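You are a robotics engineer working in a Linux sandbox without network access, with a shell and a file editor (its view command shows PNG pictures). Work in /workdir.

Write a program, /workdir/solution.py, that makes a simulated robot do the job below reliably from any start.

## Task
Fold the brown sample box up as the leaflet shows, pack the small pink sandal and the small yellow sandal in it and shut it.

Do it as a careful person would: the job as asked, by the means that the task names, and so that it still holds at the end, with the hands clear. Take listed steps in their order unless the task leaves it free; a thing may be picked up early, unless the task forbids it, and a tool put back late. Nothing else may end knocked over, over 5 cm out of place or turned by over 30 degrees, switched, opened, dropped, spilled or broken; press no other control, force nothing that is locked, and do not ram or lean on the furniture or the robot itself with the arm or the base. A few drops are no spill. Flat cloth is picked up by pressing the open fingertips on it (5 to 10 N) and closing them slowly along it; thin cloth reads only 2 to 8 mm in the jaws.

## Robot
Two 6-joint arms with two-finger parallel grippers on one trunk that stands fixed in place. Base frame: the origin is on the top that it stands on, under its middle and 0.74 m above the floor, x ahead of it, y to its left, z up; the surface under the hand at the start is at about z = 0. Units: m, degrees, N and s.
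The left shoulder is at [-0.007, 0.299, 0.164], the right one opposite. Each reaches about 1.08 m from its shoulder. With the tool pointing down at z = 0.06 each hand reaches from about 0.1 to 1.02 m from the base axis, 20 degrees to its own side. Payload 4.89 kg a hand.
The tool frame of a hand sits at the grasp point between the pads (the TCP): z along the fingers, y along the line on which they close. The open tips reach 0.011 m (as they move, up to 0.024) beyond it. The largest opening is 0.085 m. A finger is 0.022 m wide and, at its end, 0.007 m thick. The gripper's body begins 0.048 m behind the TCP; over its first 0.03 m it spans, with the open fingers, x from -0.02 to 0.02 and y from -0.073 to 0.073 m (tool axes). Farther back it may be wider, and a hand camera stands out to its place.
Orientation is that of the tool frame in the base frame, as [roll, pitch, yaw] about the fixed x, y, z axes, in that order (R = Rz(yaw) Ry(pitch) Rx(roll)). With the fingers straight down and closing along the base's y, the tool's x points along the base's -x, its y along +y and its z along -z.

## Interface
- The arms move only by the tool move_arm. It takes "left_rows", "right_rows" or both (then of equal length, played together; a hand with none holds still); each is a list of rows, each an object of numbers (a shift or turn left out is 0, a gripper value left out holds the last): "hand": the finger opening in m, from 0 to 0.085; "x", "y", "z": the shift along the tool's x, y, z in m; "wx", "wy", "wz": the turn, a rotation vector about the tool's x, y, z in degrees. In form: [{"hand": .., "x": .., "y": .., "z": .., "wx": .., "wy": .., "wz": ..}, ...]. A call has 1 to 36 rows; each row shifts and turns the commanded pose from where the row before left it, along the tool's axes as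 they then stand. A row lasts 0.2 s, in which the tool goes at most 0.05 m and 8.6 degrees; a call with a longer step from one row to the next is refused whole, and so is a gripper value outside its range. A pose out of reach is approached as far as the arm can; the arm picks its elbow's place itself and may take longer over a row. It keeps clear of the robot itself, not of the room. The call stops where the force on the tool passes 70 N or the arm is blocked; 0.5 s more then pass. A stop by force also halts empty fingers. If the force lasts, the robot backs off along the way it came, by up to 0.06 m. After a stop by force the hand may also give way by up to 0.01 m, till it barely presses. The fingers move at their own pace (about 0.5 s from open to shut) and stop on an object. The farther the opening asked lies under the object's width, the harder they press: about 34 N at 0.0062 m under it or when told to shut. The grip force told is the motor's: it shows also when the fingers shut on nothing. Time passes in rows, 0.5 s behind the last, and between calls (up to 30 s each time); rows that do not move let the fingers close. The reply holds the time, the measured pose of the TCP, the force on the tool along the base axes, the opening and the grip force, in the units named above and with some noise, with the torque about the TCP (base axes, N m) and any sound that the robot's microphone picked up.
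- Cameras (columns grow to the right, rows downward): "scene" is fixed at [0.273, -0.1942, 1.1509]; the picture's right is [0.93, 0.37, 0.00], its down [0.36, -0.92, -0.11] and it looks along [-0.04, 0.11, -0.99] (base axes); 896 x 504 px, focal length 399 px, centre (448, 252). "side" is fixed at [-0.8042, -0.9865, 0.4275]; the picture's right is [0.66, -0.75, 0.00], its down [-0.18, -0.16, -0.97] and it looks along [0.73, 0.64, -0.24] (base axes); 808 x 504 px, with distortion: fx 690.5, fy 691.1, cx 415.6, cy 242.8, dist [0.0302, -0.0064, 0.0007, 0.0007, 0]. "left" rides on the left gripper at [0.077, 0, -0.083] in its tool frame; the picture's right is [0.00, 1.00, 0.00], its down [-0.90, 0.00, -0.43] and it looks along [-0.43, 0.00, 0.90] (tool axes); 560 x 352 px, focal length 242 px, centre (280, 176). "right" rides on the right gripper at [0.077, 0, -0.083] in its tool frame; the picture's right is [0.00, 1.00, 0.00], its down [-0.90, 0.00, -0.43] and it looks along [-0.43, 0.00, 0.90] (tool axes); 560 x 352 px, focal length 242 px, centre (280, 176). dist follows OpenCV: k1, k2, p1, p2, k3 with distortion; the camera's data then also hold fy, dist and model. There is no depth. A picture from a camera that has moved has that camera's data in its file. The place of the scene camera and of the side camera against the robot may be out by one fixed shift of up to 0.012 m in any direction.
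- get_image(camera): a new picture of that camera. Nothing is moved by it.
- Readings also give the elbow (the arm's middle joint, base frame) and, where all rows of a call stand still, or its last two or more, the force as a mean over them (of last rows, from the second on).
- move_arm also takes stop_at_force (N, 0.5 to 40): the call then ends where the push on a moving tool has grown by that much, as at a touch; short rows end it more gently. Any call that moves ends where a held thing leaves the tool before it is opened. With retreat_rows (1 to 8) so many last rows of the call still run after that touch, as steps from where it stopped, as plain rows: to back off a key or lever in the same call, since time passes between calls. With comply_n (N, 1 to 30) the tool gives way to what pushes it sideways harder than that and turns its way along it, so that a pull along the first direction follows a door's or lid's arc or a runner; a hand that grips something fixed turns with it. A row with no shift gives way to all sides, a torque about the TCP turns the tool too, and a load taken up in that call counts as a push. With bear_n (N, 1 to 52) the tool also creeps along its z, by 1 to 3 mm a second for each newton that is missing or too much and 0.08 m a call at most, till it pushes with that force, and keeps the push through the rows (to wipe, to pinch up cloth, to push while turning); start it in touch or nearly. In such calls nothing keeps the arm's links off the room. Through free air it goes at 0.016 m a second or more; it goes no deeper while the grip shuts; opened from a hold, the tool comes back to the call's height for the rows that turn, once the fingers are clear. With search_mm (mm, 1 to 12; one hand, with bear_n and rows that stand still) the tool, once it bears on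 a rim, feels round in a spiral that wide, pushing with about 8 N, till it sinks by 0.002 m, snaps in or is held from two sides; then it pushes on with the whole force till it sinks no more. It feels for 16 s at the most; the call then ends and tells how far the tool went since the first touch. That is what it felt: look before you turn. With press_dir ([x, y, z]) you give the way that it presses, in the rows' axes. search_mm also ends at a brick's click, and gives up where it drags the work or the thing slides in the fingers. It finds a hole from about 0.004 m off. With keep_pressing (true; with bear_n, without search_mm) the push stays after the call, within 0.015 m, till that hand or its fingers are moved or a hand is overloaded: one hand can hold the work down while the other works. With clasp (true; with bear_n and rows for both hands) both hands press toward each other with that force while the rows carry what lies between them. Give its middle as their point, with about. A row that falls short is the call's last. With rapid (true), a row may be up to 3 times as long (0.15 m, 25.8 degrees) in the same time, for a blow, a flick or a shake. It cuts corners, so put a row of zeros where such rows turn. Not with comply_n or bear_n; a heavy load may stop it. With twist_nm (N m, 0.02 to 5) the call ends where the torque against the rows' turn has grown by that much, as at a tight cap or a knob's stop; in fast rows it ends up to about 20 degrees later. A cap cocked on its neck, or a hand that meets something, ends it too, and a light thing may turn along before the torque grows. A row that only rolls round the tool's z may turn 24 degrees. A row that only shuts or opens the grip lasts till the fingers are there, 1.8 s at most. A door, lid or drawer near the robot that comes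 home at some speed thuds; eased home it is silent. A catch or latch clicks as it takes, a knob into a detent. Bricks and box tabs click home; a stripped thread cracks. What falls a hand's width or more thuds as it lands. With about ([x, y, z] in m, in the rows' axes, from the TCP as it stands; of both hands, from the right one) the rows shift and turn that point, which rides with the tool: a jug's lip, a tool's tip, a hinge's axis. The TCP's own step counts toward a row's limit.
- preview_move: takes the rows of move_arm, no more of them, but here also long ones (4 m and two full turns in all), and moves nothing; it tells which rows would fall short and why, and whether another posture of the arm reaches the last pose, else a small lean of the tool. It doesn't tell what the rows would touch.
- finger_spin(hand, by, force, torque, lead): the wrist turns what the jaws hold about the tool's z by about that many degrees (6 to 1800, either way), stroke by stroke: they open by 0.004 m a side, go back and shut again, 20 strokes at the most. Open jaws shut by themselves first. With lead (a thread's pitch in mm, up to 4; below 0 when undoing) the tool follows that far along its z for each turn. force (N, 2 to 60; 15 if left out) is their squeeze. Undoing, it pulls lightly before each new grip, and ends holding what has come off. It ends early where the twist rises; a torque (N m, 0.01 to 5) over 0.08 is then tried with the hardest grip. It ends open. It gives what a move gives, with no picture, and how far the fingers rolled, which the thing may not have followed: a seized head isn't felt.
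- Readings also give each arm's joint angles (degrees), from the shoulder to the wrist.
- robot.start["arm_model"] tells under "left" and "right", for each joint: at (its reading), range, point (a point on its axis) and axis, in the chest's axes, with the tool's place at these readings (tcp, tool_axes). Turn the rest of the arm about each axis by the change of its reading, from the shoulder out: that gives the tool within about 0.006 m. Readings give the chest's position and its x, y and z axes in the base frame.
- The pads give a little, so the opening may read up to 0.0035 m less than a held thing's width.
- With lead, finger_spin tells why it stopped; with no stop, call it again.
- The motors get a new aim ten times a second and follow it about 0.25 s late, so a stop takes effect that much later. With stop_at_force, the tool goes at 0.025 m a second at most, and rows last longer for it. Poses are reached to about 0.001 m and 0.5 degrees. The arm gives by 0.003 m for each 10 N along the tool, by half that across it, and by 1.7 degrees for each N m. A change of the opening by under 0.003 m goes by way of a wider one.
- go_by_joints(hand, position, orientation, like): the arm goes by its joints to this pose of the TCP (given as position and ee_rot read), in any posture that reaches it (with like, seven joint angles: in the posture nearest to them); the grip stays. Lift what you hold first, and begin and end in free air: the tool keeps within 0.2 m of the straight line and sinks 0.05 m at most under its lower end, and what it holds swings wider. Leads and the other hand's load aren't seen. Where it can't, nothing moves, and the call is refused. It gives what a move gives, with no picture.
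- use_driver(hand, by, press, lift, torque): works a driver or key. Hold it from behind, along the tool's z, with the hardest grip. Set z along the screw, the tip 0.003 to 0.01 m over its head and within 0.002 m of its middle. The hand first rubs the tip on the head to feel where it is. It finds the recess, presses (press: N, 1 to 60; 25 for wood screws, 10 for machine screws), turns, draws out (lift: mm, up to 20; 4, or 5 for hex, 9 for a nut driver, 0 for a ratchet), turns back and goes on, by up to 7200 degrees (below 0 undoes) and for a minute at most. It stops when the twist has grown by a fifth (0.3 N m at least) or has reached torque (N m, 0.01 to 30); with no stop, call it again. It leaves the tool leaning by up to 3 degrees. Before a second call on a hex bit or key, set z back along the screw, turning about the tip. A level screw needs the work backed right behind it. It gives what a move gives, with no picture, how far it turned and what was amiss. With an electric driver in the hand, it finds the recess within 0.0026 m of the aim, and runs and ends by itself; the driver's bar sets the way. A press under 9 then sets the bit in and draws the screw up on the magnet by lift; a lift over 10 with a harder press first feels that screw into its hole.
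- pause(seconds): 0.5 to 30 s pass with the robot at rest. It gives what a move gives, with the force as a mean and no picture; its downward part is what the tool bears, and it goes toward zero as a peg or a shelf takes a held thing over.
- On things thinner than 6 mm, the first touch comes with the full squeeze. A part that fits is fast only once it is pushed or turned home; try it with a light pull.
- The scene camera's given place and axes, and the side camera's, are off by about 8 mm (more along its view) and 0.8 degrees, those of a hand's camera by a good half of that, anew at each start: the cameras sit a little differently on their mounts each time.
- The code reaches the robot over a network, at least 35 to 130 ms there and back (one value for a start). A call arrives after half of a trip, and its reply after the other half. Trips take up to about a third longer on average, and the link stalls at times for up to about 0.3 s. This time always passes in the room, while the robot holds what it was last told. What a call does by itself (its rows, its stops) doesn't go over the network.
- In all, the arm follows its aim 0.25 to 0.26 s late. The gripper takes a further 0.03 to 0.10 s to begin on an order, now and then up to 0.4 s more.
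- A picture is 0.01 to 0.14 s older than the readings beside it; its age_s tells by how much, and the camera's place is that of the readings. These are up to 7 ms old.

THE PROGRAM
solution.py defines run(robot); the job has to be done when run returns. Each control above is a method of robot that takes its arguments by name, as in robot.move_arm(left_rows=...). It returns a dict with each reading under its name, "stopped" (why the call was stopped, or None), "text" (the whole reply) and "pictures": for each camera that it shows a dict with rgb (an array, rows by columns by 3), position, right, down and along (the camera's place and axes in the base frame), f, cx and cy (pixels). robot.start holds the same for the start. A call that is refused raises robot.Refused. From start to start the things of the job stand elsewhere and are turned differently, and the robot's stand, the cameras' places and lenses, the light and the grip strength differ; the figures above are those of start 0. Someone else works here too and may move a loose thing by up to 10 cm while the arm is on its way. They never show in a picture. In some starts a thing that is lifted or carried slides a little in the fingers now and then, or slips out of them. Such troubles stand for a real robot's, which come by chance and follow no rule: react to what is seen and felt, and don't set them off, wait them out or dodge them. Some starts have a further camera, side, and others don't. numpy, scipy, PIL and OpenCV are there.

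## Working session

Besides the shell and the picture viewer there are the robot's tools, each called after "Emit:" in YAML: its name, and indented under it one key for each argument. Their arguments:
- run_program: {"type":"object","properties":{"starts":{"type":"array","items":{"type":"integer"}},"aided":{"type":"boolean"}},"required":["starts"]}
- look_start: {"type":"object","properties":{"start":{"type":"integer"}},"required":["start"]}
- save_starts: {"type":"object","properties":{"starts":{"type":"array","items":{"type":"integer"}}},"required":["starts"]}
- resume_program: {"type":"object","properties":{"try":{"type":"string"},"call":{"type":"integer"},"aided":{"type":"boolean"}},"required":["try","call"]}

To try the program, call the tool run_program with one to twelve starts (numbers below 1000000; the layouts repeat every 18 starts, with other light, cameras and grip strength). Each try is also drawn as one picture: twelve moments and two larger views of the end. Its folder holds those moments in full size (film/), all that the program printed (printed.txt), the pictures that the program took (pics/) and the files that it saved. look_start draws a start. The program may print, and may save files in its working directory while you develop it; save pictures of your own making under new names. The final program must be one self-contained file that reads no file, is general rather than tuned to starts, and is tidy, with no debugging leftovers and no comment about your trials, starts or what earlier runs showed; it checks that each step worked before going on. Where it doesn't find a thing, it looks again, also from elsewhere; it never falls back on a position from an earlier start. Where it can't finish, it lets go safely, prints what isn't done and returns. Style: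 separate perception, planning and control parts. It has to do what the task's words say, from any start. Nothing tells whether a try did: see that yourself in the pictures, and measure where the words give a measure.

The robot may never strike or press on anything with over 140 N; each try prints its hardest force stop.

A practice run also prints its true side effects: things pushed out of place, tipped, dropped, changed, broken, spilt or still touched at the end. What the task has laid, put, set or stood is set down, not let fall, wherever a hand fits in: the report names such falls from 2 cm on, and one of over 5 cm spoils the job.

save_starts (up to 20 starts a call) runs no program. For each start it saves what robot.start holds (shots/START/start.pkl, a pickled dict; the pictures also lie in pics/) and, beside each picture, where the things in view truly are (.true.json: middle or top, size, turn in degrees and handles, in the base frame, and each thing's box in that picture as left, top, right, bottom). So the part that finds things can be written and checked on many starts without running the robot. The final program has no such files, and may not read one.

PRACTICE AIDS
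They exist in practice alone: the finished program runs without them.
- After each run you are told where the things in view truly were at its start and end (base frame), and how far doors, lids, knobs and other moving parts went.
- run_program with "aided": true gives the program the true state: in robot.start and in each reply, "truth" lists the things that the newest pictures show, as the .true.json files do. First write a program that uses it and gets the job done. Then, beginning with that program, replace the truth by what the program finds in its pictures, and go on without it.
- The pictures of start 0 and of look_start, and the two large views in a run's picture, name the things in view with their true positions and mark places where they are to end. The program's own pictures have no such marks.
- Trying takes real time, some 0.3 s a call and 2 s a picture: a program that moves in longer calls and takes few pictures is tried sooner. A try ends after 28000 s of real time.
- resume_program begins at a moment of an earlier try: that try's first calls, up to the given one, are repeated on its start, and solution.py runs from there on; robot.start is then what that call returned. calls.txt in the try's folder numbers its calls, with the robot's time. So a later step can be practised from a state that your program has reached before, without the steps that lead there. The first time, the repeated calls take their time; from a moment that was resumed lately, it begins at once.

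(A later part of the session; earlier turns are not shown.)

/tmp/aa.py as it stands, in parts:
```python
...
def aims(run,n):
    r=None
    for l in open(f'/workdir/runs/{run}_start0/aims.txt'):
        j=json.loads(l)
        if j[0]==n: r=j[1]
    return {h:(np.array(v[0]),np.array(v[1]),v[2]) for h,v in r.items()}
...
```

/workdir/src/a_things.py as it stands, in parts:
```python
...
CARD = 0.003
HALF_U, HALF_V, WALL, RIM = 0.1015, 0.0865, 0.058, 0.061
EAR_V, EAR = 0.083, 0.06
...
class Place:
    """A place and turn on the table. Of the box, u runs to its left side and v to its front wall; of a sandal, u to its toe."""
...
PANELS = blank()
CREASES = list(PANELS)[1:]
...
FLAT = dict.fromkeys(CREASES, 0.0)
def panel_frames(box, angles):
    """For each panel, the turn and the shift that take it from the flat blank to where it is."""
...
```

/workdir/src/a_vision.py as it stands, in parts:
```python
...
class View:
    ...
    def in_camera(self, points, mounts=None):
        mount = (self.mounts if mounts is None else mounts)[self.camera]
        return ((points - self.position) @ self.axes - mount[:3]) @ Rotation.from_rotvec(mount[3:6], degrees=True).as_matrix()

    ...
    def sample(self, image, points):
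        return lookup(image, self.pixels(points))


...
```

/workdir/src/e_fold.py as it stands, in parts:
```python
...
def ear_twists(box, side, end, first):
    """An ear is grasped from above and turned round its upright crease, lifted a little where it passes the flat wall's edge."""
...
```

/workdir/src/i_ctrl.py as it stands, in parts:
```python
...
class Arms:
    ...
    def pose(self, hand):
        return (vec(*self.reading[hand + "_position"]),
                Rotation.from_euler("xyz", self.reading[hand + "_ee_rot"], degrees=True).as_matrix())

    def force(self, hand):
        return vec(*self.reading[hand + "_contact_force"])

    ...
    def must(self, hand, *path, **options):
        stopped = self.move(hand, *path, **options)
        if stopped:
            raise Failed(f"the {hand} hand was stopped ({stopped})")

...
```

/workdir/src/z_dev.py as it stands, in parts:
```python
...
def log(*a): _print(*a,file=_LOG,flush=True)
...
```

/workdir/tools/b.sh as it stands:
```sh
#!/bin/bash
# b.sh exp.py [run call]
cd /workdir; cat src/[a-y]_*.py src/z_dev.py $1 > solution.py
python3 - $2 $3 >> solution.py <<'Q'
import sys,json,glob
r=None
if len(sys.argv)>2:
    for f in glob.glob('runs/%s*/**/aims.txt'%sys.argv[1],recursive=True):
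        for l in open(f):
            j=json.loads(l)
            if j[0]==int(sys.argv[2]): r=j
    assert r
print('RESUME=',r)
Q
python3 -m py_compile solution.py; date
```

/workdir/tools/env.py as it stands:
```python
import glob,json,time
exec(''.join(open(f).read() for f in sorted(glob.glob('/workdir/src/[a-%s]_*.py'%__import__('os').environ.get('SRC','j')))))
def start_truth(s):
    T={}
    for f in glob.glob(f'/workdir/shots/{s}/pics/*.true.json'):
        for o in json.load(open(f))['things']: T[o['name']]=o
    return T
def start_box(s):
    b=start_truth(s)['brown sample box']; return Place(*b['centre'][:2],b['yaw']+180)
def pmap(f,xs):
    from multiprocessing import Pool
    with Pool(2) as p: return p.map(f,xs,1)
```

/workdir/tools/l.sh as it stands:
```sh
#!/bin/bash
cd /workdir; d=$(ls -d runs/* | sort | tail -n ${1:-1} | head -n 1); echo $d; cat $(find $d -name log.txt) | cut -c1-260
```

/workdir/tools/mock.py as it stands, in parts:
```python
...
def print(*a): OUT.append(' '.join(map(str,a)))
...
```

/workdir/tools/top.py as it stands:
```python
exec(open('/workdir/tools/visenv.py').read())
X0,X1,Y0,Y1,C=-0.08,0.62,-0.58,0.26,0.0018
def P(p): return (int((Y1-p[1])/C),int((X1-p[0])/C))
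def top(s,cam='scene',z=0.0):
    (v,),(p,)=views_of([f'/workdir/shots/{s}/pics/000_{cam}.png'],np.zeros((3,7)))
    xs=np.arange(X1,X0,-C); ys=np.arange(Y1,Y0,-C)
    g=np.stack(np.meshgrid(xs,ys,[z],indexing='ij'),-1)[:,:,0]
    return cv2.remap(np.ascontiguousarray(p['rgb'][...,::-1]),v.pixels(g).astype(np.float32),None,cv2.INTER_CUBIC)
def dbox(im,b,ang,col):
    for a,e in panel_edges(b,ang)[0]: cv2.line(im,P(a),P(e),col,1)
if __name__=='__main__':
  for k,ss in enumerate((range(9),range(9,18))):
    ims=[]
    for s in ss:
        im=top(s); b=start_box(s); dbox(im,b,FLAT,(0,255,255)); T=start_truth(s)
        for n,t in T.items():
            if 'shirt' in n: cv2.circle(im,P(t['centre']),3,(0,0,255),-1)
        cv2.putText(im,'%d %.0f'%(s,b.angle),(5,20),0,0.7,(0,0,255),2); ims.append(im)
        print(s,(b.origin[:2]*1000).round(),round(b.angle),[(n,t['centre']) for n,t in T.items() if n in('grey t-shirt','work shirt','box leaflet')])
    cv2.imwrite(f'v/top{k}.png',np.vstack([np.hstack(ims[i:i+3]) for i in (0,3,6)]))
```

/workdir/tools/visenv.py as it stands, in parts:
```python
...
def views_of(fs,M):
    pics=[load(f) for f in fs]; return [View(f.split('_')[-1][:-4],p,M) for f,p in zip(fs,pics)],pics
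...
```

```bash
cd /workdir && cat > tools/r.sh <<'E'
#!/bin/bash
# r.sh run from to
awk -v a=$2 -v b=$3 '{ if (match($0,/#[0-9]+/)) n=substr($0,RSTART+1,RLENGTH-1)+0; if (n>=a && n<=b) print }' /workdir/runs/$1/log.txt | cut -c1-${4:-190}
E
chmod +x tools/r.sh; tools/r.sh 072_start5 134 156; echo; tools/r.sh 072_start30 320 365 150| grep -v -E "let_go|FIT|PRINT"; echo; grep -B6 -A1 "fell short" runs/072_start24/log.txt | cut -c1-170; grep -h -E "pinch|twist_ear . 36" runs/072_start{4,24,30}/log.txt | cut -c1-120
```

```text
FIT #136 t265 (205,-135,29.3) [1.4 2.4 0.3] 171 28 [0.5 0.6 0.1]  ls=87/86 lfe=90/88 lbe=89/94 rs=89/87 rfe=-37/-40 rbe=-37/-40 6.7s
STEP turn an ear in #136 t265 13:03:29 (205,-135,29.3) [1.4 2.4 0.3]
pair 0.014 ('right', 1, 820) 0.4s
pair 0.014 ('right', 1, 820) 0.4s
 #137 reach r 21 [-134  125  120] F [0 0 0] w34.7 [-1 -2] 0   
 #138 reach l 24 [ 116 -252  106] F [1 0 1] w0.0 [-1 -2] 0   
FIT #141 t282 (206,-138,29.5) [0.9 -0.2 0.1] 197 5 [0.4 0.5 0.1]  ls=85/86 lfe=90/88 lbe=89/94 rs=87/87 rfe=-39/-40 rbe=-37/-40 0.3s
 #142 pin l 2 [ 121 -249   30] F [0 1 0] w0.0 [-1  0] 0   
 #143 pin l 3 [ 122 -249   27] F [-1  5 14] w0.0 [-1  0] 0  rs=86 
 #144 pin l 2 [ 122 -249   26] F [-3  8 24] w0.0 [-1  0] 0   
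 #145 pin l 1 [ 122 -249   26] F [-2  6 29] w0.0 [-1  0] 0   
 #146 twist_ear r 2 [-133  125   58] F [ 0  0 -1] w34.7 [0 0] 0   
 #147 pinch r 4 [-134  124   59] F [ 0 -2  2] w3.2 [0 0] 0 1 bw=-3 fw=1 lid=2 rfe=-38 rs=88 
 #148 twist_ear r 36 [-75  39  57] F [0 1 0] w0.0 [-25 -22] 7  rfe=48 rs=87  stopped in row 33 (right hand): the held thing left the tool; the commanded pose is now the measured one
 #149 twist_ear l 1 [ 123 -254   26] F [ 4 -3 27] w0.0 [-25 -22] 7   
 #150 twist_ear r 7 [-88  31  59] F [0 1 0] w0.0 [-25 -22] 7   
 #151 twist_ear r 9 [-52  66  58] F [0 0 0] w0.0 [-25 -22] 7   
 #152 twist_ear r 5 [-53  66 119] F [1 0 0] w35.0 [-25 -22] 7   
 #153 unpin l 4 [ 120 -249  108] F [0 0 1] w0.0 [-26 -20] 7   
FIT #156 t305 (194,-167,35.8) [1.3 -0.1 -0.1] 220 15 [0.4 0.4 0.1]  ls=86/86 lfe=90/88 lbe=89/94 rs=88/87 rfe=90/48 rbe=-39/-40 7.8s
STEP turn an ear in #156 t305 13:04:03 (194,-167,35.8) [1.3 -0.1 -0.1]
pair 0.002 ('left', 5, 1081) 0.4s

transfer 0.003 (('left', (0, 0, 0)), '(166,-153,127.5)') 0.1s
 #323 reach l 31 [197 254 148] F [ 0 -1  0] w72.0 [ 0 -1] -1   
sandal pink (214,194,171.5) [2.0 0.3 -0.5] (0.015, 0)
 #325 move_sandal l 5 [202 260  59] F [1 0 1] w72.2 [ 0 -1] -1    stopped in row 5 (left hand): the force on the tool passed its limit at 70 N (the re
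STEP pack the pink sandal #332 t562 13:06:32 (191,-134,37.5) [-1.4 -1.5 0.5]
transfer 0.002 (('left', (0, 0, 0)), '(218,-116,127.5)') 0.1s
sandal pink (216,194,171.5) [-0.0 -0.0 -0.5] (0.015, 0)
 #337 move_sandal l 6 [204 260  59] F [-1 -1  0] w71.9 [1 2] 0    stopped in row 6 (left hand): the force on the tool passed its limit at 70 N (the re
STEP pack the pink sandal #344 t572 13:06:40 (191,-134,37.5) [-1.5 -1.4 0.5]
transfer 0.002 (('left', (0, 0, 0)), '(218,-115,127.5)') 0.1s
sandal pink (216,194,171.5) [-0.0 -0.0 -0.5] (0.015, 0)
 #349 move_sandal l 6 [205 261  59] F [-2  2  4] w72.9 [2 1] 0    stopped in row 6 (left hand): the force on the tool passed its limit at 70 N (the re
STEP pack the pink sandal #356 t581 13:06:47 (191,-135,37.5) [-1.7 -2.1 0.5]
transfer 0.002 (('left', (0, 0, 0)), '(218,-116,127.5)') 0.1s
sandal pink (216,193,171.5) [-0.1 1.0 -0.5] (0.015, 0)
 #361 move_sandal l 6 [203 258  27] F [-8 -7  8] w71.6 [2 2] 0   
 #362 move_sandal l 4 [205 260  30] F [ 2  5 20] w48.6 [2 2] 0   
 #363 carry_sandal l 5 [204 261 148] F [-1 -1 -1] w48.6 [2 2] 0   
 #364 reach l 9 [ 31  21 154] F [0 0 0] w48.6 [2 2] 0   
 #365 carry_sandal l 5 [33 21 45] F [0 0 0] w48.6 [2 2] 0   

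 #161 carry r 6 [-103   29   50] F [0 0 0] w2.8 [-2 -1] 0   
 #162 carry r 6 [-118   30  119] F [0 0 0] w70.2 [-2 -1] 0  rs=87 
pair 0.001 ('left', 5, 1081) 0.5s
 #163 reach r 36 [ 169 -425  157] F [0 0 0] w0.0 [-2 -1] 0   
 #164 reach r 5 [ 110 -371   93] F [-1  0  0] w0.0 [-2 -1] 0   
 #165 reach l 15 [108 -86 229] F [0 0 0] w34.8 [-2 -1] 0    left hand out of reach, approached as far as the arm can: row 6 (row 6: the arm would meet the other arm; shor
PRINT Trouble with the step 'turn an ear in': the left hand was stopped (fell short)
 #166 let_go r 3 [ 108 -370  151] F [ 0  1 -1] w0.0 [-2 -1] 0   
 #98 pinch l 4 [135 124  59] F [ 1 -4  1] w3.5 [ 0 -1] 0 1 bw=-5 fw=1 lid=4 ls=89 
 #99 twist_ear l 36 [86 33 61] F [-6  2 10] w4.2 [1 0] 0  lfe=161 
 #117 pinch r 4 [ 133 -125   59] F [0 2 1] w3.0 [-1 -1] 0 1 bw=1 fw=-5 iw=2 lbe=-38 ls=88 wt=2 
 #118 twist_ear r 36 [ 85 -36  61] F [ -8 -16  12] w4.0 [ 0 -1] 0  lbe=160 
 #134 pinch r 4 [-132  121   58] F [ 0 -1  0] w3.3 [1 0] 0 1 fw=2 rs=88 
 #135 twist_ear r 36 [-87  38  60] F [6 8 3] w4.5 [-2 -1] 0  rfe=159 rs=89 
 #160 pinch l 4 [-132 -122   57] F [-3  0 -1] w3.2 [-1  0] 0 1 bw=1 rbe=-38 rs=89 
 #161 twist_ear l 36 [-85 -39  59] F [ 6 -9  4] w4.2 [0 0] 0  rbe=159 rs=88 
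 #304 pinch r 4 [  98 -245   34] F [0 0 1] w2.8 [ 0 -2] 0  llw=90 
 #108 pinch l 4 [136 124  59] F [ 0 -4  2] w3.5 [ 0 -1] 0 1 bw=-5 fw=1 lfe=-39 lid=4 ls=88 
 #109 twist_ear l 36 [86 32 61] F [-3 -3  0] w3.8 [ 1 -2] 0  lfe=161 ls=90 wt=1 
 #127 pinch r 4 [ 134 -126   58] F [-1  0  1] w3.2 [ 0 -1] 0 1 bw=1 fw=-4 iw=2 lbe=-37 ls=88 wt=1 
 #128 twist_ear r 36 [ 88 -34  60] F [ -6 -12   6] w3.9 [ 2 -1] 0  lbe=161 ls=89 
 #146 pinch r 4 [-135  124   58] F [ 1 -1  0] w3.2 [ 0 -1] 0 1 bw=-2 lid=2 rfe=-38 rs=87 
 #147 twist_ear r 36 [-86  32  60] F [4 4 7] w4.0 [-1 -3] 0  rfe=161 rs=89 
 #185 pinch l 4 [-131 -120   60] F [ 1 -1  0] w3.1 [ 0 -1] 0 1 bw=1 rs=88 
 #186 twist_ear l 36 [-85 -39  63] F [  8 -18   6] w4.9 [2 0] 0 1 bw=-1 rbe=158 
 #329 pinch r 4 [  98 -246   36] F [ 2 -1  1] w2.5 [1 0] 0  llw=90 
 #95 pinch r 4 [134 120  57] F [ 0 -5  0] w3.5 [ 0 -1] 0 1 bw=-5 fw=1 lid=4 ls=88 
 #96 twist_ear r 36 [86 37 59] F [-9  4  8] w4.3 [ 1 -1] 0  lfe=159 ls=89 
 #114 pinch r 4 [ 135 -124   58] F [0 3 1] w2.9 [1 0] 0 1 bw=1 fw=-5 iw=2 lbe=-38 ls=88 wt=2 
 #115 twist_ear r 36 [ 86 -36  60] F [ -7 -18   8] w4.0 [1 0] 0  lbe=160 ls=89 
 #133 pinch r 4 [-135  124   59] F [1 0 1] w2.7 [2 0] -1  bw=-2 lfe=87 lid=1 rs=87 
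 #134 twist_ear r 36 [-86  32  60] F [ 3 -1  5] w4.2 [ 0 -2] 0  rfe=161 rs=88 
 #160 pinch l 4 [-131 -121   59] F [ 0 -1  0] w2.6 [1 1] 0 2 bw=2 rs=88 
 #161 twist_ear l 36 [-85 -38  61] F [  7 -10   5] w5.1 [1 1] 0  rbe=159 
 #312 pinch r 4 [  98 -244   34] F [-2  1  0] w2.6 [ 0 -1] 0  llw=90 
```

```bash
cd /workdir && cat > exp/ear.py <<'E'
def main(spy,job):
    job.box=Place(0.206,-0.138,29.5); A=job.arms
    path=list(ear_twists(job.box,-1,1,-39))[1][3]
    A.aim={'right':path[0],'left':(*A.pose('left'),0.0)}
    for p in path[1:]:
        A.must('right',p,swing=8.4); log(spy.r and A.reading['right_moment'],A.force('left')); spy.get_image(camera='left'); spy.get_image(camera='right')
E
tools/b.sh exp/ear.py 072_start5 136
```

```text
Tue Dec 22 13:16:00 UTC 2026
```

Emit:
resume_program:
  try: "072_start5"
  call: 147
  aided: true

```text
start 5: the program ran to its end; ended at 304 s after 33 calls; force stops 0; side effects: sample box left dust is still touched; sample box right front ear is still touched; sample box right side is still touched; picture: runs/073_start5/film.png
truly, at the start (base frame, m): brown sample box middle [0.233, -0.234, 0.002], turned 167.0 degrees; small pink sandal middle [0.068, 0.202, 0.015], turned -75.0 degrees; brown sample box inside top [0.232, -0.236, 0.003], turned 167.0 degrees; small yellow sandal middle [0.203, 0.069, 0.015], turned -21.0 degrees; brown sample box left lid wing middle [0.299, -0.485, 0.002], turned to 0.0 degrees (shut 90.0, open 0.0); grey t-shirt middle [0.429, -0.019, 0.047]; brown sample box left back ear middle [0.335, -0.373, 0.002], turned to 0.4 degrees (shut 90.0, open 0.0); folded teal t-shirt middle [0.467, -0.724, 0.029], turned -89.0 degrees; box leaflet middle [0.607, -0.296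, 0.133], turned -91.0 degrees; folded teal t-shirt middle [0.484, -0.719, 0.009], turned -91.0 degrees; brown sample box lid middle [0.183, -0.455, 0.002], turned to -0.0 degrees (shut 90.0, open 0.0); brown sample box inner wall middle [0.272, -0.059, 0.004], turned to 0.7 degrees (shut 90.0, open 0.0); brown sample box left front ear middle [0.385, -0.153, 0.002], turned to -0.0 degrees (shut 90.0, open 0.0); brown sample box left side middle [0.36, -0.263, 0.002], turned to 0.0 degrees (shut 90.0, open 0.0); brown sample box wall top middle [0.265, -0.09, 0.003], turned to 0.8 degrees (shut 90.0, open 0.0); brown sample box back wall middle [0.207, -0.347, 0.002], turned to 0.0 degrees (shut 90.0, open 0.0)
truly, at the end (base frame, m): brown sample box middle [0.206, -0.139, 0.002], turned -151.0 degrees; small pink sandal middle [0.068, 0.202, 0.015], turned -75.0 degrees; brown sample box inside top [0.207, -0.14, 0.003], turned -151.0 degrees; small yellow sandal middle [0.181, 0.151, 0.015], turned 150.0 degrees; brown sample box left lid wing middle [0.423, -0.28, 0.001], turned to -0.1 degrees (shut 90.0, open 0.0); brown sample box right front ear middle [0.099, -0.136, 0.031], turned to 160.3 degrees (shut 90.0, open 0.0); brown sample box right side middle [0.117, -0.189, 0.031], turned to 88.7 degrees (shut 90.0, open 0.0); brown sample box lid middle [0.318, -0.336, 0.002], turned to -0.0 degrees (shut 90.0, open 0.0); brown sample box front wall middle [0.149, -0.038, 0.002], turned to 0.3 degrees (shut 90.0, open 0.0); brown sample box right back ear middle [0.153, -0.291, 0.03], turned to -39.5 degrees (shut 90.0, open 0.0); brown sample box lid flap middle [0.37, -0.428, 0.002], turned to 0.1 degrees (shut 90.0, open 0.0); brown sample box wall top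 middle [0.133, -0.01, 0.002], turned to -0.1 degrees (shut 90.0, open 0.0); brown sample box left front ear middle [0.229, -0.029, 0.032], turned to 88.0 degrees (shut 90.0, open 0.0); box leaflet middle [0.607, -0.296, 0.133], turned -91.0 degrees; brown sample box left back ear middle [0.311, -0.173, 0.032], turned to 94.0 degrees (shut 90.0, open 0.0); brown sample box inner wall middle [0.118, 0.018, 0.002], turned to 0.5 degrees (shut 90.0, open 0.0)
truly, parts that move: brown sample box left lid wing turns from 90 (shut) to 0 (open) degrees: 0 at the start, -0.1 to 0.3 on the way, -0.1 at the end; brown sample box left back ear turns from 90 (shut) to 0 (open) degrees: 0.4 at the start, -78.8 to 160.6 on the way, 94 at the end; brown sample box lid turns from 90 (shut) to 0 (open) degrees: -0 at the start, -0.1 to 3.3 on the way, -0 at the end; brown sample box inner wall turns from 90 (shut) to 0 (open) degrees: 0.7 at the start, 0.1 to 1 on the way, 0.5 at the end; brown sample box left front ear turns from 90 (shut) to 0 (open) degrees: -0 at the start, -78.8 to 160.2 on the way, 88 at the end; brown sample box left side turns from 90 (shut) to 0 (open) degrees: 0 at the start, 0 to 161.9 on the way, 86.2 at the end; brown sample box wall top turns from 90 (shut) to 0 (open) degrees: 0.8 at the start, -0.5 to 0.8 on the way, -0.1 at the end; brown sample box back wall turns from 90 (shut) to 0 (open) degrees: 0 at the start, -4.4 to 0.5 on the way, -1.7 at the end
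```

```bash
cd /workdir; tools/l.sh 1
```

```text
runs/073_start5
 #137 main r 3 [-117  130   62] F [-3  3  1] w3.3 [0 0] 0  fw=1 lbe=94 lfe=88 rfe=-20 rs=91 
[-0.18, 0.02, -0.03] [-5.2  3.5 29.7]
 #140 main r 3 [-101  133   62] F [-1 -1  0] w3.3 [0 0] 0  rfe=-1 rs=90 
[-0.05, 0.05, 0.0] [-4.3  3.6 28.8]
 #143 main r 3 [-86 131  62] F [-1  0  0] w3.3 [1 0] 0 1 rfe=17 
[-0.07, -0.01, -0.04] [-3.9  3.9 29.6]
 #146 main r 3 [-72 124  61] F [0 0 0] w3.0 [1 0] 0  rfe=35 
[0.0, -0.07, 0.08] [-5.   5.5 28.9]
 #149 main r 3 [-59 114  58] F [ 1 -5 -1] w3.2 [1 0] 0 1 bw=-2 lid=2 rfe=53 rs=92 
[0.1, 0.0, 0.23] [-4.3  4.7 29.7]
 #152 main r 3 [-50 100  58] F [-2 -2  2] w3.2 [1 0] 0  lid=1 rfe=71 
[0.07, -0.02, 0.24] [-4.6  3.4 27.7]
 #155 main r 3 [-47  83  58] F [2 0 3] w3.2 [1 0] 0  ls=86 rfe=91 
[0.0, 0.01, 0.03] [-4.2  3.7 29.3]
 #158 main r 3 [-51  66  58] F [3 0 3] w3.2 [1 0] 0  rfe=110 
[-0.05, -0.04, -0.05] [-4.7  3.8 28.6]
 #161 main r 3 [-59  51  58] F [1 4 6] w3.2 [1 0] 0  rbe=-40 rfe=128 
[-0.05, 0.16, -0.06] [-4.8  4.3 28.2]
 #164 main r 3 [-72  39  58] F [0 4 3] w3.6 [ 0 -1] 0  rfe=147 
[-0.18, 0.0, -0.11] [-4.5  2.5 28.7]
 #167 main r 3 [-85  34  60] F [ 3 -1  8] w4.3 [ 0 -1] 0  rfe=160 rs=89 
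[0.25, -0.08, 0.55] [-4.2  3.5 28.5]
END #169 t304 13:20:35 bw=-2 lbe=94 lfe=88 ls=86 rbe=-40 rfe=160 rs=89
```

```bash
cd /workdir && cat > exp/ear.py <<'E'
def main(spy,job):
    job.box=Place(0.206,-0.138,29.5); A=job.arms
    path=list(ear_twists(job.box,-1,1,-39))[1][3]
    A.aim={'right':path[0],'left':(*A.pose('left'),0.0)}
    for p in (path[1:5],path[5:8],path[8:]):
        A.must('right',*p,swing=8.4); log(spy.r and A.reading['right_moment'],A.force('left')); spy.get_image(camera='left'); spy.get_image(camera='right')
E
tools/b.sh exp/ear.py 072_start5 136; grep -E "^ *14[6-8]" runs/072_start5/calls.txt | cut -c1-600; python3 -c "
import cv2,glob,numpy as np
ims=[cv2.imread(f) for f in sorted(glob.glob('runs/073_start5/pics/*right.png'))[-11:-7]]
cv2.imwrite('v/o.png',np.vstack([np.hstack(ims[:2]),np.hstack(ims[2:])]))"
```

```text
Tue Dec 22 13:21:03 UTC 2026
146 288.1 s move_arm
147 289.8 s move_arm
148 296.8 s move_arm
```

Emit:
resume_program:
  try: "072_start5"
  call: 147
  aided: true

```text
start 5: the program ran to its end; ended at 298 s after 9 calls; force stops 0; side effects: sample box left dust is still touched; sample box right front ear is still touched; sample box right side is still touched; picture: runs/074_start5/film.png
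truly, at the start (base frame, m): brown sample box middle [0.233, -0.234, 0.002], turned 167.0 degrees; small pink sandal middle [0.068, 0.202, 0.015], turned -75.0 degrees; brown sample box inside top [0.232, -0.236, 0.003], turned 167.0 degrees; small yellow sandal middle [0.203, 0.069, 0.015], turned -21.0 degrees; brown sample box left lid wing middle [0.299, -0.485, 0.002], turned to 0.0 degrees (shut 90.0, open 0.0); grey t-shirt middle [0.429, -0.019, 0.047]; brown sample box left back ear middle [0.335, -0.373, 0.002], turned to 0.4 degrees (shut 90.0, open 0.0); folded teal t-shirt middle [0.467, -0.724, 0.029], turned -89.0 degrees; box leaflet middle [0.607, -0.296, 0.133], turned -91.0 degrees; folded teal t-shirt middle [0.484, -0.719, 0.009], turned -91.0 degrees; brown sample box lid middle [0.183, -0.455, 0.002], turned to -0.0 degrees (shut 90.0, open 0.0); brown sample box inner wall middle [0.272, -0.059, 0.004], turned to 0.7 degrees (shut 90.0, open 0.0); brown sample box left front ear middle [0.385, -0.153, 0.002], turned to -0.0 degrees (shut 90.0, open 0.0); brown sample box left side middle [0.36, -0.263, 0.002], turned to 0.0 degrees (shut 90.0, open 0.0); brown sample box wall top middle [0.265, -0.09, 0.003], turned to 0.8 degrees (shut 90.0, open 0.0); brown sample box back wall middle [0.207, -0.347, 0.002], turned to 0.0 degrees (shut 90.0, open 0.0)
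truly, at the end (base frame, m): brown sample box middle [0.207, -0.138, 0.002], turned -151.0 degrees; small pink sandal middle [0.068, 0.202, 0.015], turned -75.0 degrees; brown sample box inside top [0.207, -0.14, 0.003], turned -151.0 degrees; small yellow sandal middle [0.181, 0.151, 0.015], turned 150.0 degrees; brown sample box left lid wing middle [0.423, -0.28, 0.001], turned to -0.1 degrees (shut 90.0, open 0.0); brown sample box right front ear middle [0.099, -0.135, 0.031], turned to 160.5 degrees (shut 90.0, open 0.0); brown sample box right side middle [0.117, -0.188, 0.031], turned to 88.6 degrees (shut 90.0, open 0.0); brown sample box lid middle [0.317, -0.335, 0.002], turned to -0.0 degrees (shut 90.0, open 0.0); brown sample box front wall middle [0.15, -0.037, 0.002], turned to 0.1 degrees (shut 90.0, open 0.0); brown sample box lid flap middle [0.369, -0.428, 0.002], turned to 0.1 degrees (shut 90.0, open 0.0); brown sample box wall top middle [0.134, -0.009, 0.002], turned to -0.0 degrees (shut 90.0, open 0.0); brown sample box left front ear middle [0.23, -0.028, 0.032], turned to 88.0 degrees (shut 90.0, open 0.0); box leaflet middle [0.607, -0.296, 0.133], turned -91.0 degrees; brown sample box left back ear middle [0.311, -0.173, 0.032], turned to 94.0 degrees (shut 90.0, open 0.0); brown sample box inner wall middle [0.118, 0.019, 0.002], turned to 0.5 degrees (shut 90.0, open 0.0); brown sample box back wall middle [0.263, -0.239, 0.002], turned to 0.0 degrees (shut 90.0, open 0.0)
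truly, parts that move: brown sample box left lid wing turns from 90 (shut) to 0 (open) degrees: 0 at the start, -0.1 to 0 on the way, -0.1 at the end; brown sample box left back ear turns from 90 (shut) to 0 (open) degrees: 0.4 at the start, 0.4 to 94 on the way, 94 at the end; brown sample box lid turns from 90 (shut) to 0 (open) degrees: -0 at the start, -0 to 2.5 on the way, -0 at the end; brown sample box inner wall turns from 90 (shut) to 0 (open) degrees: 0.7 at the start, 0.5 to 0.7 on the way, 0.5 at the end; brown sample box left front ear turns from 90 (shut) to 0 (open) degrees: -0 at the start, -0 to 88 on the way, 88 at the end; brown sample box left side turns from 90 (shut) to 0 (open) degrees: 0 at the start, 0 to 86.2 on the way, 86.2 at the end; brown sample box wall top turns from 90 (shut) to 0 (open) degrees: 0.8 at the start, -0.5 to 0.8 on the way, -0 at the end; brown sample box back wall turns from 90 (shut) to 0 (open) degrees: 0 at the start, -3.4 to 0 on the way, 0 at the end
```

```bash
cd /workdir; tools/l.sh 1
```

```text
runs/074_start5
 #137 main r 12 [-72 124  60] F [-1 -2  0] w3.3 [0 0] 0  bw=-1 fw=1 lbe=94 lfe=88 lid=1 rfe=35 rs=90 
[0.07, 0.01, 0.09] [-5.9  4.6 30.1]
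 #140 main r 9 [-47  84  58] F [-1 -1  3] w3.3 [1 0] 0  ls=86 rfe=90 rs=92 
[-0.04, 0.06, 0.13] [-5.   4.2 28.8]
 #143 main r 12 [-85  34  60] F [5 5 8] w4.2 [1 0] 0  rfe=160 rs=89 
[0.15, -0.14, 0.66] [-4.5  4.1 28.1]
END #145 t298 13:21:21 lbe=94 lfe=88 ls=86 rfe=160 rs=89
```

View /workdir/v/o.png

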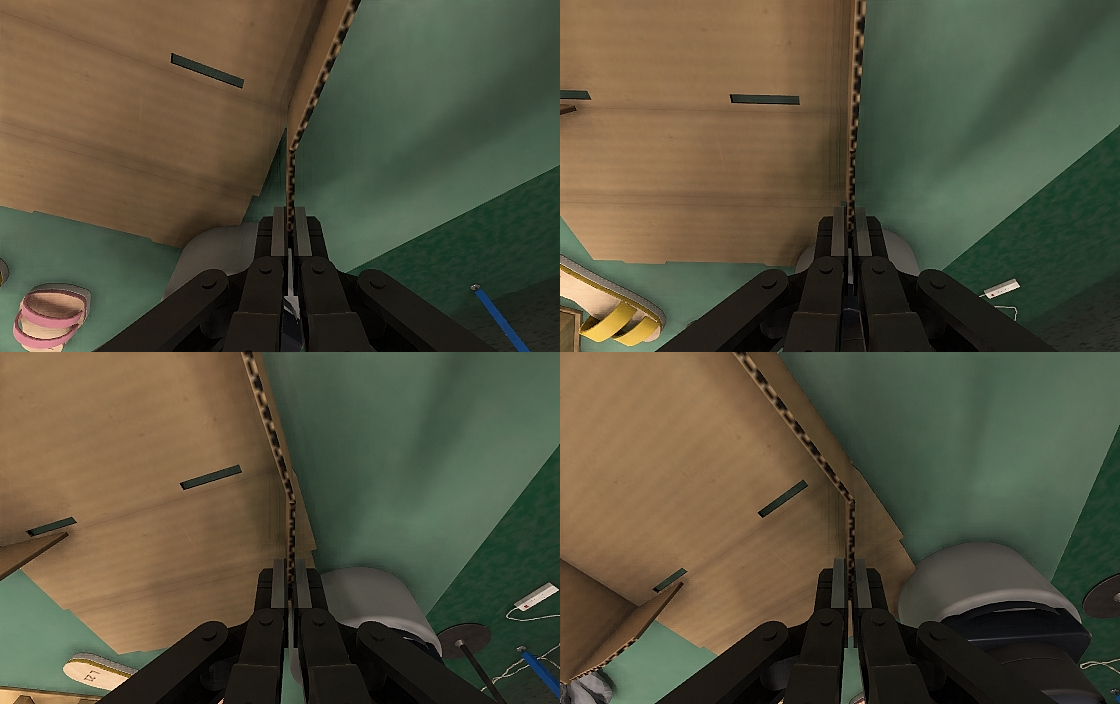

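```bash
cd /workdir && ls runs/072_start5/pics | grep png | head -24 | tr '\n' ' '; head -36 runs/072_start5/calls.txt | tr '\n' ';'; cat runs/072_start5/pics/0*_left.json | tail -c 700; ls runs/072_start5/pics/*.png | wc -l; grep -c get_image runs/072_start5/calls.txt; grep -h FIT runs/072_start4/log.txt | awk '{print $2,$(NF)}' | tr '\n' ' '
```

```text
000_left.png 000_right.png 000_scene.png 000_side.png 001_scene.png 002_left.png 003_right.png 007_right.png 009_right.png 012_right.png 013_scene.png 019_left.png 021_left.png 024_left.png 025_scene.png 027_left.png 029_scene.png 031_left.png 043_left.png 046_scene.png 047_left.png 048_right.png 055_scene.png 056_left.png 1 0.1 s get_image;2 0.2 s get_image;3 0.3 s get_image;4 4.1 s move_arm;5 6.5 s move_arm;6 6.6 s get_image;7 9.9 s move_arm;8 9.9 s get_image;9 13.2 s move_arm;10 13.2 s get_image;11 13.3 s get_image;12 21.2 s move_arm;13 24.1 s move_arm;14 27.8 s move_arm;15 27.8 s get_image;16 31.1 s move_arm;17 31.1 s get_image;18 38.8 s move_arm;19 38.9 s get_image;20 38.9 s get_image;21 43.9 s move_arm;22 44.0 s get_image;23 44.0 s get_image;24 46.6 s move_arm;25 46.6 s get_image;26 48.2 s move_arm;27 49.8 s move_arm;28 51.4 s move_arm;29 56.9 s move_arm;30 58.5 s move_arm;31 59.6 s move_arm;32 61.6 s move_arm;33 63.1 s move_arm;34 63.2 s get_image;35 68.3 s move_arm;36 68.4 s get_image;3], "along": [-0.4299, -0.0011, -0.9028], "f": 242.0, "cx": 280.0, "cy": 176.0, "age_s": 0.036}{"position": [0.1849, -0.0532, 0.1595], "right": [0.0012, -0.831, 0.5562], "down": [-0.9043, 0.2366, 0.3554], "along": [-0.427, -0.5034, -0.7512], "f": 242.0, "cx": 280.0, "cy": 176.0, "age_s": 0.026}{"position": [0.1827, -0.0591, 0.1661], "right": [0.0003, -0.8307, 0.5567], "down": [-0.9027, 0.2392, 0.3576], "along": [-0.4302, -0.5027,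 -0.7498], "f": 242.0, "cx": 280.0, "cy": 176.0, "age_s": 0.019}{"position": [0.1825, -0.0594, 0.1663], "right": [-0.0004, -0.8313, 0.5557], "down": [-0.9027, 0.2393, 0.3575], "along": [-0.4302, -0.5016, -0.7506], "f": 242.0, "cx": 280.0, "cy": 176.0, "age_s": 0.019}125
121
#39 0.2s #58 5.8s #63 0.5s #72 0.2s #88 0.7s #93 0.2s #106 0.7s #112 0.2s #125 0.6s #129 0.2s #142 0.7s #146 5.1s #155 4.3s #168 7.3s #173 7.1s #201 1.3s #206 0.3s #215 0.3s #232 0.7s #237 0.2s #256 6.1s #260 0.3s #269 0.6s #286 0.9s #290 0.2s #299 0.6s #311 0.6s #314 0.2s #328 12.2s #331 0.3s #345 0.4s #350 9.3s #368 1.8s 
```

```bash
cd /workdir && cat > tools/looks.py <<'E'
exec(open('/workdir/tools/visenv.py').read())
import base64
SHORT={'front':'fw','top':'wt','inner':'iw','back':'bw','lid':'lid','flap':'lf'}
for _s,_n in ((1,'l'),(-1,'r')): SHORT.update({('side',_s):_n+'s',('wing',_s):_n+'lw',('ear',_s,1):_n+'fe',('ear',_s,-1):_n+'be'})
LONG={v:k for k,v in SHORT.items()}
def state(run,k=-1):
    L=[json.loads(l) for l in open(f'/workdir/runs/{run}/aims.txt')]; return pickle.loads(base64.b64decode(L[k][1]))
def looks(run):
    d=f'/workdir/runs/{run}'; fs=[f for f in sorted(glob.glob(d+'/pics/*.png')) if '/000_' not in f]
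    ns=[int(l.split()[0]) for l in open(d+'/calls.txt') if 'get_image' in l]; pic=dict(zip(ns,fs)); M=state(run)['mounts']
    for l in open(d+'/log.txt'):
        if l.startswith('FIT'):
            n=int(l.split()[1][1:]); x,y,a=map(float,re.search(r'\((.*?)\)',l)[1].split(','))
            est,tru=dict(FLAT),dict(FLAT)
            for k,e,t in re.findall(r'(\w+)=(-?\d+)(?:/(-?\d+))?',l): est[LONG[k]]=float(e); tru[LONG[k]]=float(t or e)
            f=[pic[i] for i in range(n-2,n+1) if i in pic]
            yield n,f,Place(x/1000,y/1000,a),est,tru,M
E
cat > /tmp/ear.py <<'E'
exec(open('/workdir/tools/looks.py').read())
def ear_scores(views,box,angles,ear,turns):
    i=list(PANELS).index(ear); _,side,end=ear; out=[]
    spots=np.array([[(side*(HALF_U+0.057),end*(EAR_V+far),CARD/2+off) for far in np.linspace(0.012,0.042,30)] for off in (0,0.0035,-0.0035)])
    for a in turns:
        axes,origins=panel_frames(box,{**angles,ear:a}); pts=spots@axes[i].T+origins[i]; t=0
        for v in views:
            if v.camera==0: continue
            on,l,r=np.log(v.sample(v.light,pts)+1); ok=(v.sample(v.card+v.green,pts[1:])>0.7).all(0)&(v.in_camera(pts[0])[:,2]>0.05)
            t+=(ok*np.minimum(np.abs(on-l)+np.abs(on-r),0.4)).mean()
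        out.append(t)
    return np.array(out)
for run in ('072_start5','072_start4','072_start24','072_start30'):
    for n,f,box,est,tru,M in looks(run):
        if tru['side',-1]<60 or tru['front']>5 or n>250: continue
        views,_=views_of(f,M); T=np.arange(-48,112,3.); o=[]
        for ear in [c for c in CREASES if c[0]=='ear']:
            s=ear_scores(views,box,est,ear,T); b=T[s.argmax()]
            o.append('%s%4d/%4d %.2f %.2f'%('*' if abs(b-tru[ear])>10 else ' ',b,tru[ear],s.max(),s[np.abs(T-tru[ear])<8].max()))
        print(run[-7:],n,len(f),' |'.join(o))
E
python3 /tmp/ear.py
```

```text
_start5 99 3 *  24/ -39 0.20 0.04 |*  -3/ -39 0.15 0.00 |*  18/ -40 0.31 0.31 |  -30/ -40 0.27 0.16
_start5 104 3   -39/ -39 0.39 0.39 |* -15/ -39 0.40 0.36 |*   3/ -40 0.01 0.00 |*  69/ -40 0.21 0.09
_start5 117 3 * 108/  88 0.40 0.33 |  -39/ -39 0.48 0.48 |*  63/ -40 0.01 0.00 |*  66/ -40 0.23 0.07
_start5 123 3    81/  88 0.39 0.39 |  -30/ -39 0.37 0.33 |* -27/ -40 0.35 0.19 |*  18/ -40 0.01 0.01
_start5 136 3    90/  88 0.65 0.65 |   84/  94 0.36 0.34 |  -33/ -40 0.22 0.22 |*  75/ -40 0.01 0.00
_start5 141 3 * -48/  88 0.00 0.00 |*  27/  94 0.23 0.00 |  -39/ -40 0.33 0.33 |  -48/ -40 0.00 0.00
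_start5 156 3 *  69/  88 0.21 0.20 |*  -6/  94 0.09 0.00 |   45/  48 0.40 0.40 |* 111/ -40 0.09 0.00
_start5 161 3    90/  88 0.40 0.40 |* 111/  94 0.04 0.00 |*  33/  48 0.16 0.14 |  -48/ -40 0.00 0.00
_start5 169 3    93/  88 0.39 0.39 |   90/  94 0.38 0.38 |* 105/  48 0.28 0.06 |  -48/ -40 0.00 0.00
_start5 178 3 * -48/  88 0.00 0.00 |* -48/  94 0.00 0.00 |* -48/  48 0.00 0.00 |  -39/ -35 0.32 0.32
_start5 182 2 * 111/  88 0.34 0.28 |   87/  94 0.36 0.36 |   51/  48 0.32 0.32 |  -36/ -35 0.32 0.32
_start5 185 2    93/  88 0.31 0.31 |   93/  94 0.28 0.28 |   48/  48 0.16 0.16 |  -33/ -35 0.24 0.24
_start5 200 3 * -48/  88 0.00 0.00 |* 105/  94 0.09 0.05 |*  60/  48 0.28 0.27 |   84/  93 0.34 0.33
_start5 205 3    87/  88 0.78 0.78 |   96/  94 0.39 0.39 |*   6/  48 0.43 0.32 |   84/  93 0.40 0.40
_start4 88 3 *  15/ -39 0.26 0.00 |*   0/ -39 0.14 0.00 |  -42/ -39 0.34 0.34 |  -33/ -39 0.31 0.31
_start4 93 3   -42/ -39 0.37 0.37 |* -18/ -39 0.40 0.35 |* -12/ -39 0.01 0.00 |*  72/ -39 0.25 0.02
_start4 106 3 * 108/  88 0.40 0.36 |  -39/ -39 0.74 0.74 |*  51/ -39 0.05 0.00 |*  72/ -39 0.25 0.03
_start4 112 3    87/  88 0.38 0.38 |  -30/ -39 0.33 0.32 |  -33/ -39 0.31 0.31 |*  69/ -39 0.04 0.00
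_start4 125 3    90/  88 0.67 0.67 |* 111/  94 0.40 0.36 |  -33/ -39 0.18 0.18 |  -48/ -39 0.00 0.00
_start4 129 3    87/  88 0.36 0.36 |* -48/  94 0.00 0.00 |  -30/ -39 0.60 0.58 |  -48/ -39 0.00 0.00
_start4 142 3    84/  88 0.37 0.37 |* -48/  94 0.00 0.00 |   84/  88 0.73 0.73 |  -48/ -39 0.09 0.09
_start4 146 3    90/  88 0.60 0.60 |* -48/  94 0.00 0.00 |   93/  88 0.59 0.59 |  -48/ -39 0.00 0.00
_start4 155 3 * -48/  88 0.00 0.00 |* -48/  94 0.00 0.00 |* -48/  88 0.00 0.00 |  -36/ -39 0.30 0.30
_start4 168 3 * -48/  88 0.00 0.00 |* -48/  94 0.00 0.00 |   90/  88 0.40 0.40 |   87/  93 0.37 0.37
_start4 173 3    96/  88 0.77 0.76 |   90/  94 0.37 0.37 |   84/  88 0.30 0.30 |   87/  93 0.40 0.40
start24 98 3 *  24/ -38 0.21 0.01 |* -12/ -38 0.25 0.00 |  -42/ -39 0.30 0.30 |  -33/ -39 0.33 0.33
start24 103 3   -42/ -38 0.37 0.37 |* -15/ -38 0.40 0.35 |*   3/ -39 0.03 0.00 |*  66/ -39 0.19 0.01
start24 116 3 * 108/  88 0.40 0.33 |  -36/ -38 0.56 0.56 |*  45/ -39 0.04 0.00 |*  66/ -39 0.19 0.01
start24 122 3    90/  88 0.40 0.40 |  -39/ -38 0.34 0.34 |  -36/ -39 0.37 0.37 |  -30/ -39 0.08 0.05
start24 135 3    87/  88 0.74 0.74 |   93/  94 0.39 0.39 |  -33/ -39 0.29 0.29 |*  63/ -39 0.02 0.00
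start24 140 3 * -48/  88 0.00 0.00 |* -24/  94 0.36 0.00 |  -39/ -39 0.28 0.28 |*  69/ -39 0.05 0.00
start24 154 3 * 108/  88 0.01 0.00 |* -27/  94 0.36 0.00 |   90/  88 0.39 0.39 |* 108/ -39 0.11 0.11
start24 158 3    93/  88 0.14 0.14 |* -27/  94 0.37 0.00 |   81/  88 0.36 0.36 |* 108/ -39 0.03 0.00
start24 169 3    87/  88 0.40 0.40 |   93/  94 0.35 0.35 |* 108/  88 0.40 0.27 |  -39/ -39 0.33 0.33
start24 174 3 * -48/  88 0.00 0.00 |* -48/  94 0.00 0.00 |* -48/  88 0.00 0.00 |  -42/ -39 0.49 0.49
start24 178 2 * 111/  88 0.32 0.28 |* 108/  94 0.36 0.30 |* 102/  88 0.24 0.21 |*   3/ -39 0.25 0.21
start24 193 3 * -48/  88 0.00 0.00 |*  -3/  94 0.07 0.00 |   90/  88 0.40 0.40 |   90/  93 0.36 0.36
start24 198 3    90/  88 0.79 0.79 |   90/  94 0.39 0.39 |*  12/  88 0.13 0.06 |*  81/  93 0.40 0.37
start30 84 3 *   9/ -39 0.19 0.00 |  -30/ -39 0.17 0.15 |  -42/ -39 0.34 0.34 |  -39/ -39 0.31 0.31
start30 89 3   -42/ -39 0.38 0.38 |  -36/ -39 0.22 0.22 |  -48/ -39 0.00 0.00 |  -48/ -39 0.00 0.00
start30 103 3    87/  88 0.36 0.36 |  -42/ -39 0.27 0.27 |  -48/ -39 0.00 0.00 |  -48/ -39 0.00 0.00
start30 109 3    90/  88 0.40 0.40 |  -30/ -39 0.33 0.30 |  -39/ -39 0.35 0.35 |  -48/ -39 0.00 0.00
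start30 122 3    96/  88 0.63 0.51 |* 105/  94 0.40 0.37 |  -45/ -39 0.18 0.18 |  -48/ -39 0.00 0.00
start30 127 3 * -48/  88 0.00 0.00 |* -18/  94 0.34 0.16 |  -39/ -39 0.36 0.36 |  -48/ -39 0.00 0.00
start30 141 3 * 111/  87 0.07 0.00 |* -18/  94 0.30 0.12 |   93/  88 0.34 0.34 |* 105/ -39 0.10 0.08
start30 146 3 * 111/  87 0.20 0.00 |   93/  94 0.62 0.62 |* -48/  88 0.00 0.00 |*  27/ -39 0.27 0.00
start30 155 3 * -48/  87 0.00 0.00 |* -48/  94 0.00 0.00 |* -48/  88 0.00 0.00 |  -42/ -39 0.55 0.55
start30 168 3 * -48/  87 0.00 0.00 |* -48/  94 0.00 0.00 |   87/  88 0.40 0.40 |   90/  93 0.37 0.37
start30 173 3    93/  87 0.72 0.72 |   90/  94 0.39 0.39 |   84/  88 0.36 0.36 |   96/  93 0.39 0.39
```

```bash
cd /workdir && cat > /tmp/ear.py <<'E'
exec(open('/workdir/tools/looks.py').read())
def ear_scores(views,box,angles,ear,turns):
    i=list(PANELS).index(ear); _,side,end=ear; out=[]
    spots=np.array([[(side*(HALF_U+0.057),end*(EAR_V+far),CARD/2+off) for far in np.linspace(0.008,0.042,35)] for off in (0,0.005,-0.005)])
    for a in turns:
        axes,origins=panel_frames(box,{**angles,ear:a}); pts=spots@axes[i].T+origins[i]; t=0
        for v in views:
            if v.camera==0: continue
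            L=np.log(v.sample(v.light,pts)+1); ok=(v.sample(v.card+v.green,pts[1:])>0.7).all(0)&(v.in_camera(pts[0])[:,2]>0.05)
            r=np.abs(L[0,6:]+L[0,:-6]-2*L[0,3:-3])*ok[3:-3]
            t=max(t,np.median(r))
        out.append(t)
    return np.array(out)
for run in ('072_start5','072_start4','072_start24','072_start30'):
    prev=None
    for n,f,box,est,tru,M in looks(run):
        if tru['side',-1]<60 or tru['front']>5 or n>250: continue
        views,_=views_of(f,M); T=np.arange(-48,112,2.); o=[]
        for ear in [c for c in CREASES if c[0]=='ear']:
            s=ear_scores(views,box,est,ear,T); b=T[s.argmax()]; new=prev and abs(prev[ear]-tru[ear])>20
            if new or s.max()>0.1: o.append('%s%s%d/%d %.2f'%('NEW'*bool(new),'*' if abs(b-tru[ear])>10 else ' ',b,tru[ear],s.max()))
        prev=tru
        print(n,len(f),' |'.join(o),end=' ## ')
    print()
E
python3 /tmp/ear.py
```

```text
99 3 *68/-39 0.11 | -44/-40 0.45 ## 104 3  -38/-39 1.00 | -36/-39 0.98 | -30/-40 0.13 ## 117 3 NEW 88/88 0.54 | -38/-39 1.29 ## 123 3  78/88 0.35 | -38/-39 1.13 ## 136 3  84/88 0.62 |NEW 86/94 0.23 | -34/-40 0.17 ## 141 3  -42/-40 0.24 ## 156 3  84/88 0.23 |NEW 48/48 1.36 ## 161 3  90/88 0.58 ## 169 3  92/88 0.24 | 90/94 0.69 ## 178 3  ## 182 2  90/88 0.17 | 90/94 0.17 | 50/48 0.38 ## 185 2  90/88 0.17 | 90/94 0.41 | 50/48 0.16 | -34/-35 0.51 ## 200 3 *62/48 0.19 |NEW 86/93 0.38 ## 205 3  84/88 0.35 | 94/94 1.10 | 46/48 0.53 | 90/93 0.44 ## 
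88 3  -46/-39 0.20 ## 93 3  -42/-39 0.61 | -38/-39 0.99 ## 106 3 NEW 88/88 0.49 | -38/-39 0.84 ## 112 3  86/88 1.12 | -38/-39 0.84 ## 125 3  86/88 1.05 |NEW 92/94 0.41 | -34/-39 0.19 ## 129 3  86/88 1.00 | -42/-39 0.41 ## 142 3  84/88 0.65 |NEW 84/88 0.56 ## 146 3  86/88 1.14 | 90/88 0.41 ## 155 3  -40/-39 0.71 ## 168 3  92/88 0.12 |NEW 88/93 0.48 ## 173 3  86/88 0.42 | 90/94 0.66 | 88/93 0.18 ## 
98 3  -44/-39 0.32 ## 103 3  -42/-38 0.85 | -34/-38 0.70 ## 116 3 NEW 88/88 0.88 | -36/-38 1.15 ## 122 3  88/88 1.60 | -38/-38 1.03 | -36/-39 0.12 ## 135 3  86/88 1.11 |NEW 90/94 0.37 | -34/-39 0.24 ## 140 3  -38/-39 0.13 ## 154 3 NEW 90/88 0.96 ## 158 3  86/88 0.28 ## 169 3  86/88 0.90 | 92/94 0.46 | -40/-39 0.19 ## 174 3  -40/-39 0.55 ## 178 2  90/88 0.21 ## 193 3  88/88 0.29 |NEW 90/93 0.90 ## 198 3  88/88 0.51 | 90/94 0.74 | 86/93 0.18 ## 
84 3  -46/-39 0.38 | -44/-39 0.13 ## 89 3  -40/-39 0.67 ## 103 3 NEW 86/88 0.83 ## 109 3  88/88 1.14 | -40/-39 1.24 | -42/-39 0.12 ## 122 3  90/88 0.86 |NEW 90/94 0.56 | -44/-39 0.16 ## 127 3  -40/-39 1.29 ## 141 3 NEW 86/88 0.37 ## 146 3  90/94 0.38 ## 155 3  -40/-39 0.18 ## 168 3  86/88 0.14 |NEW 92/93 1.07 ## 173 3  84/87 0.53 | 90/94 1.09 | 86/88 1.14 | 86/93 0.34 ## 
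```

```bash
cd /workdir && cat > /tmp/h.py <<'E'
__name__='x'
exec(open('/workdir/tools/top.py').read()); exec(open('/workdir/tools/looks.py').read())
d='runs/072_start30'; fs=[f for f in sorted(glob.glob(d+'/pics/*.png')) if '/000_' not in f]
pic=dict(zip([int(l.split()[0]) for l in open(d+'/calls.txt') if 'get_image' in l],fs))
X0,X1,Y0,Y1,C=-0.04,0.6,-0.25,0.42,0.64/352
im=top(12)[:352]
for a,b,r in state('072_start30')['heaps']:
    rr=math.sqrt(max(0,r*r-min(0,b[2])**2)); cv2.circle(im,P(a),int(rr/C),(0,0,255),1)
print(len(state('072_start30')['heaps']))
cv2.imwrite('v/o.png',np.hstack([cv2.imread(pic[324]),cv2.imread(pic[22]),im]))
E
python3 /tmp/h.py
```

```text
30
```

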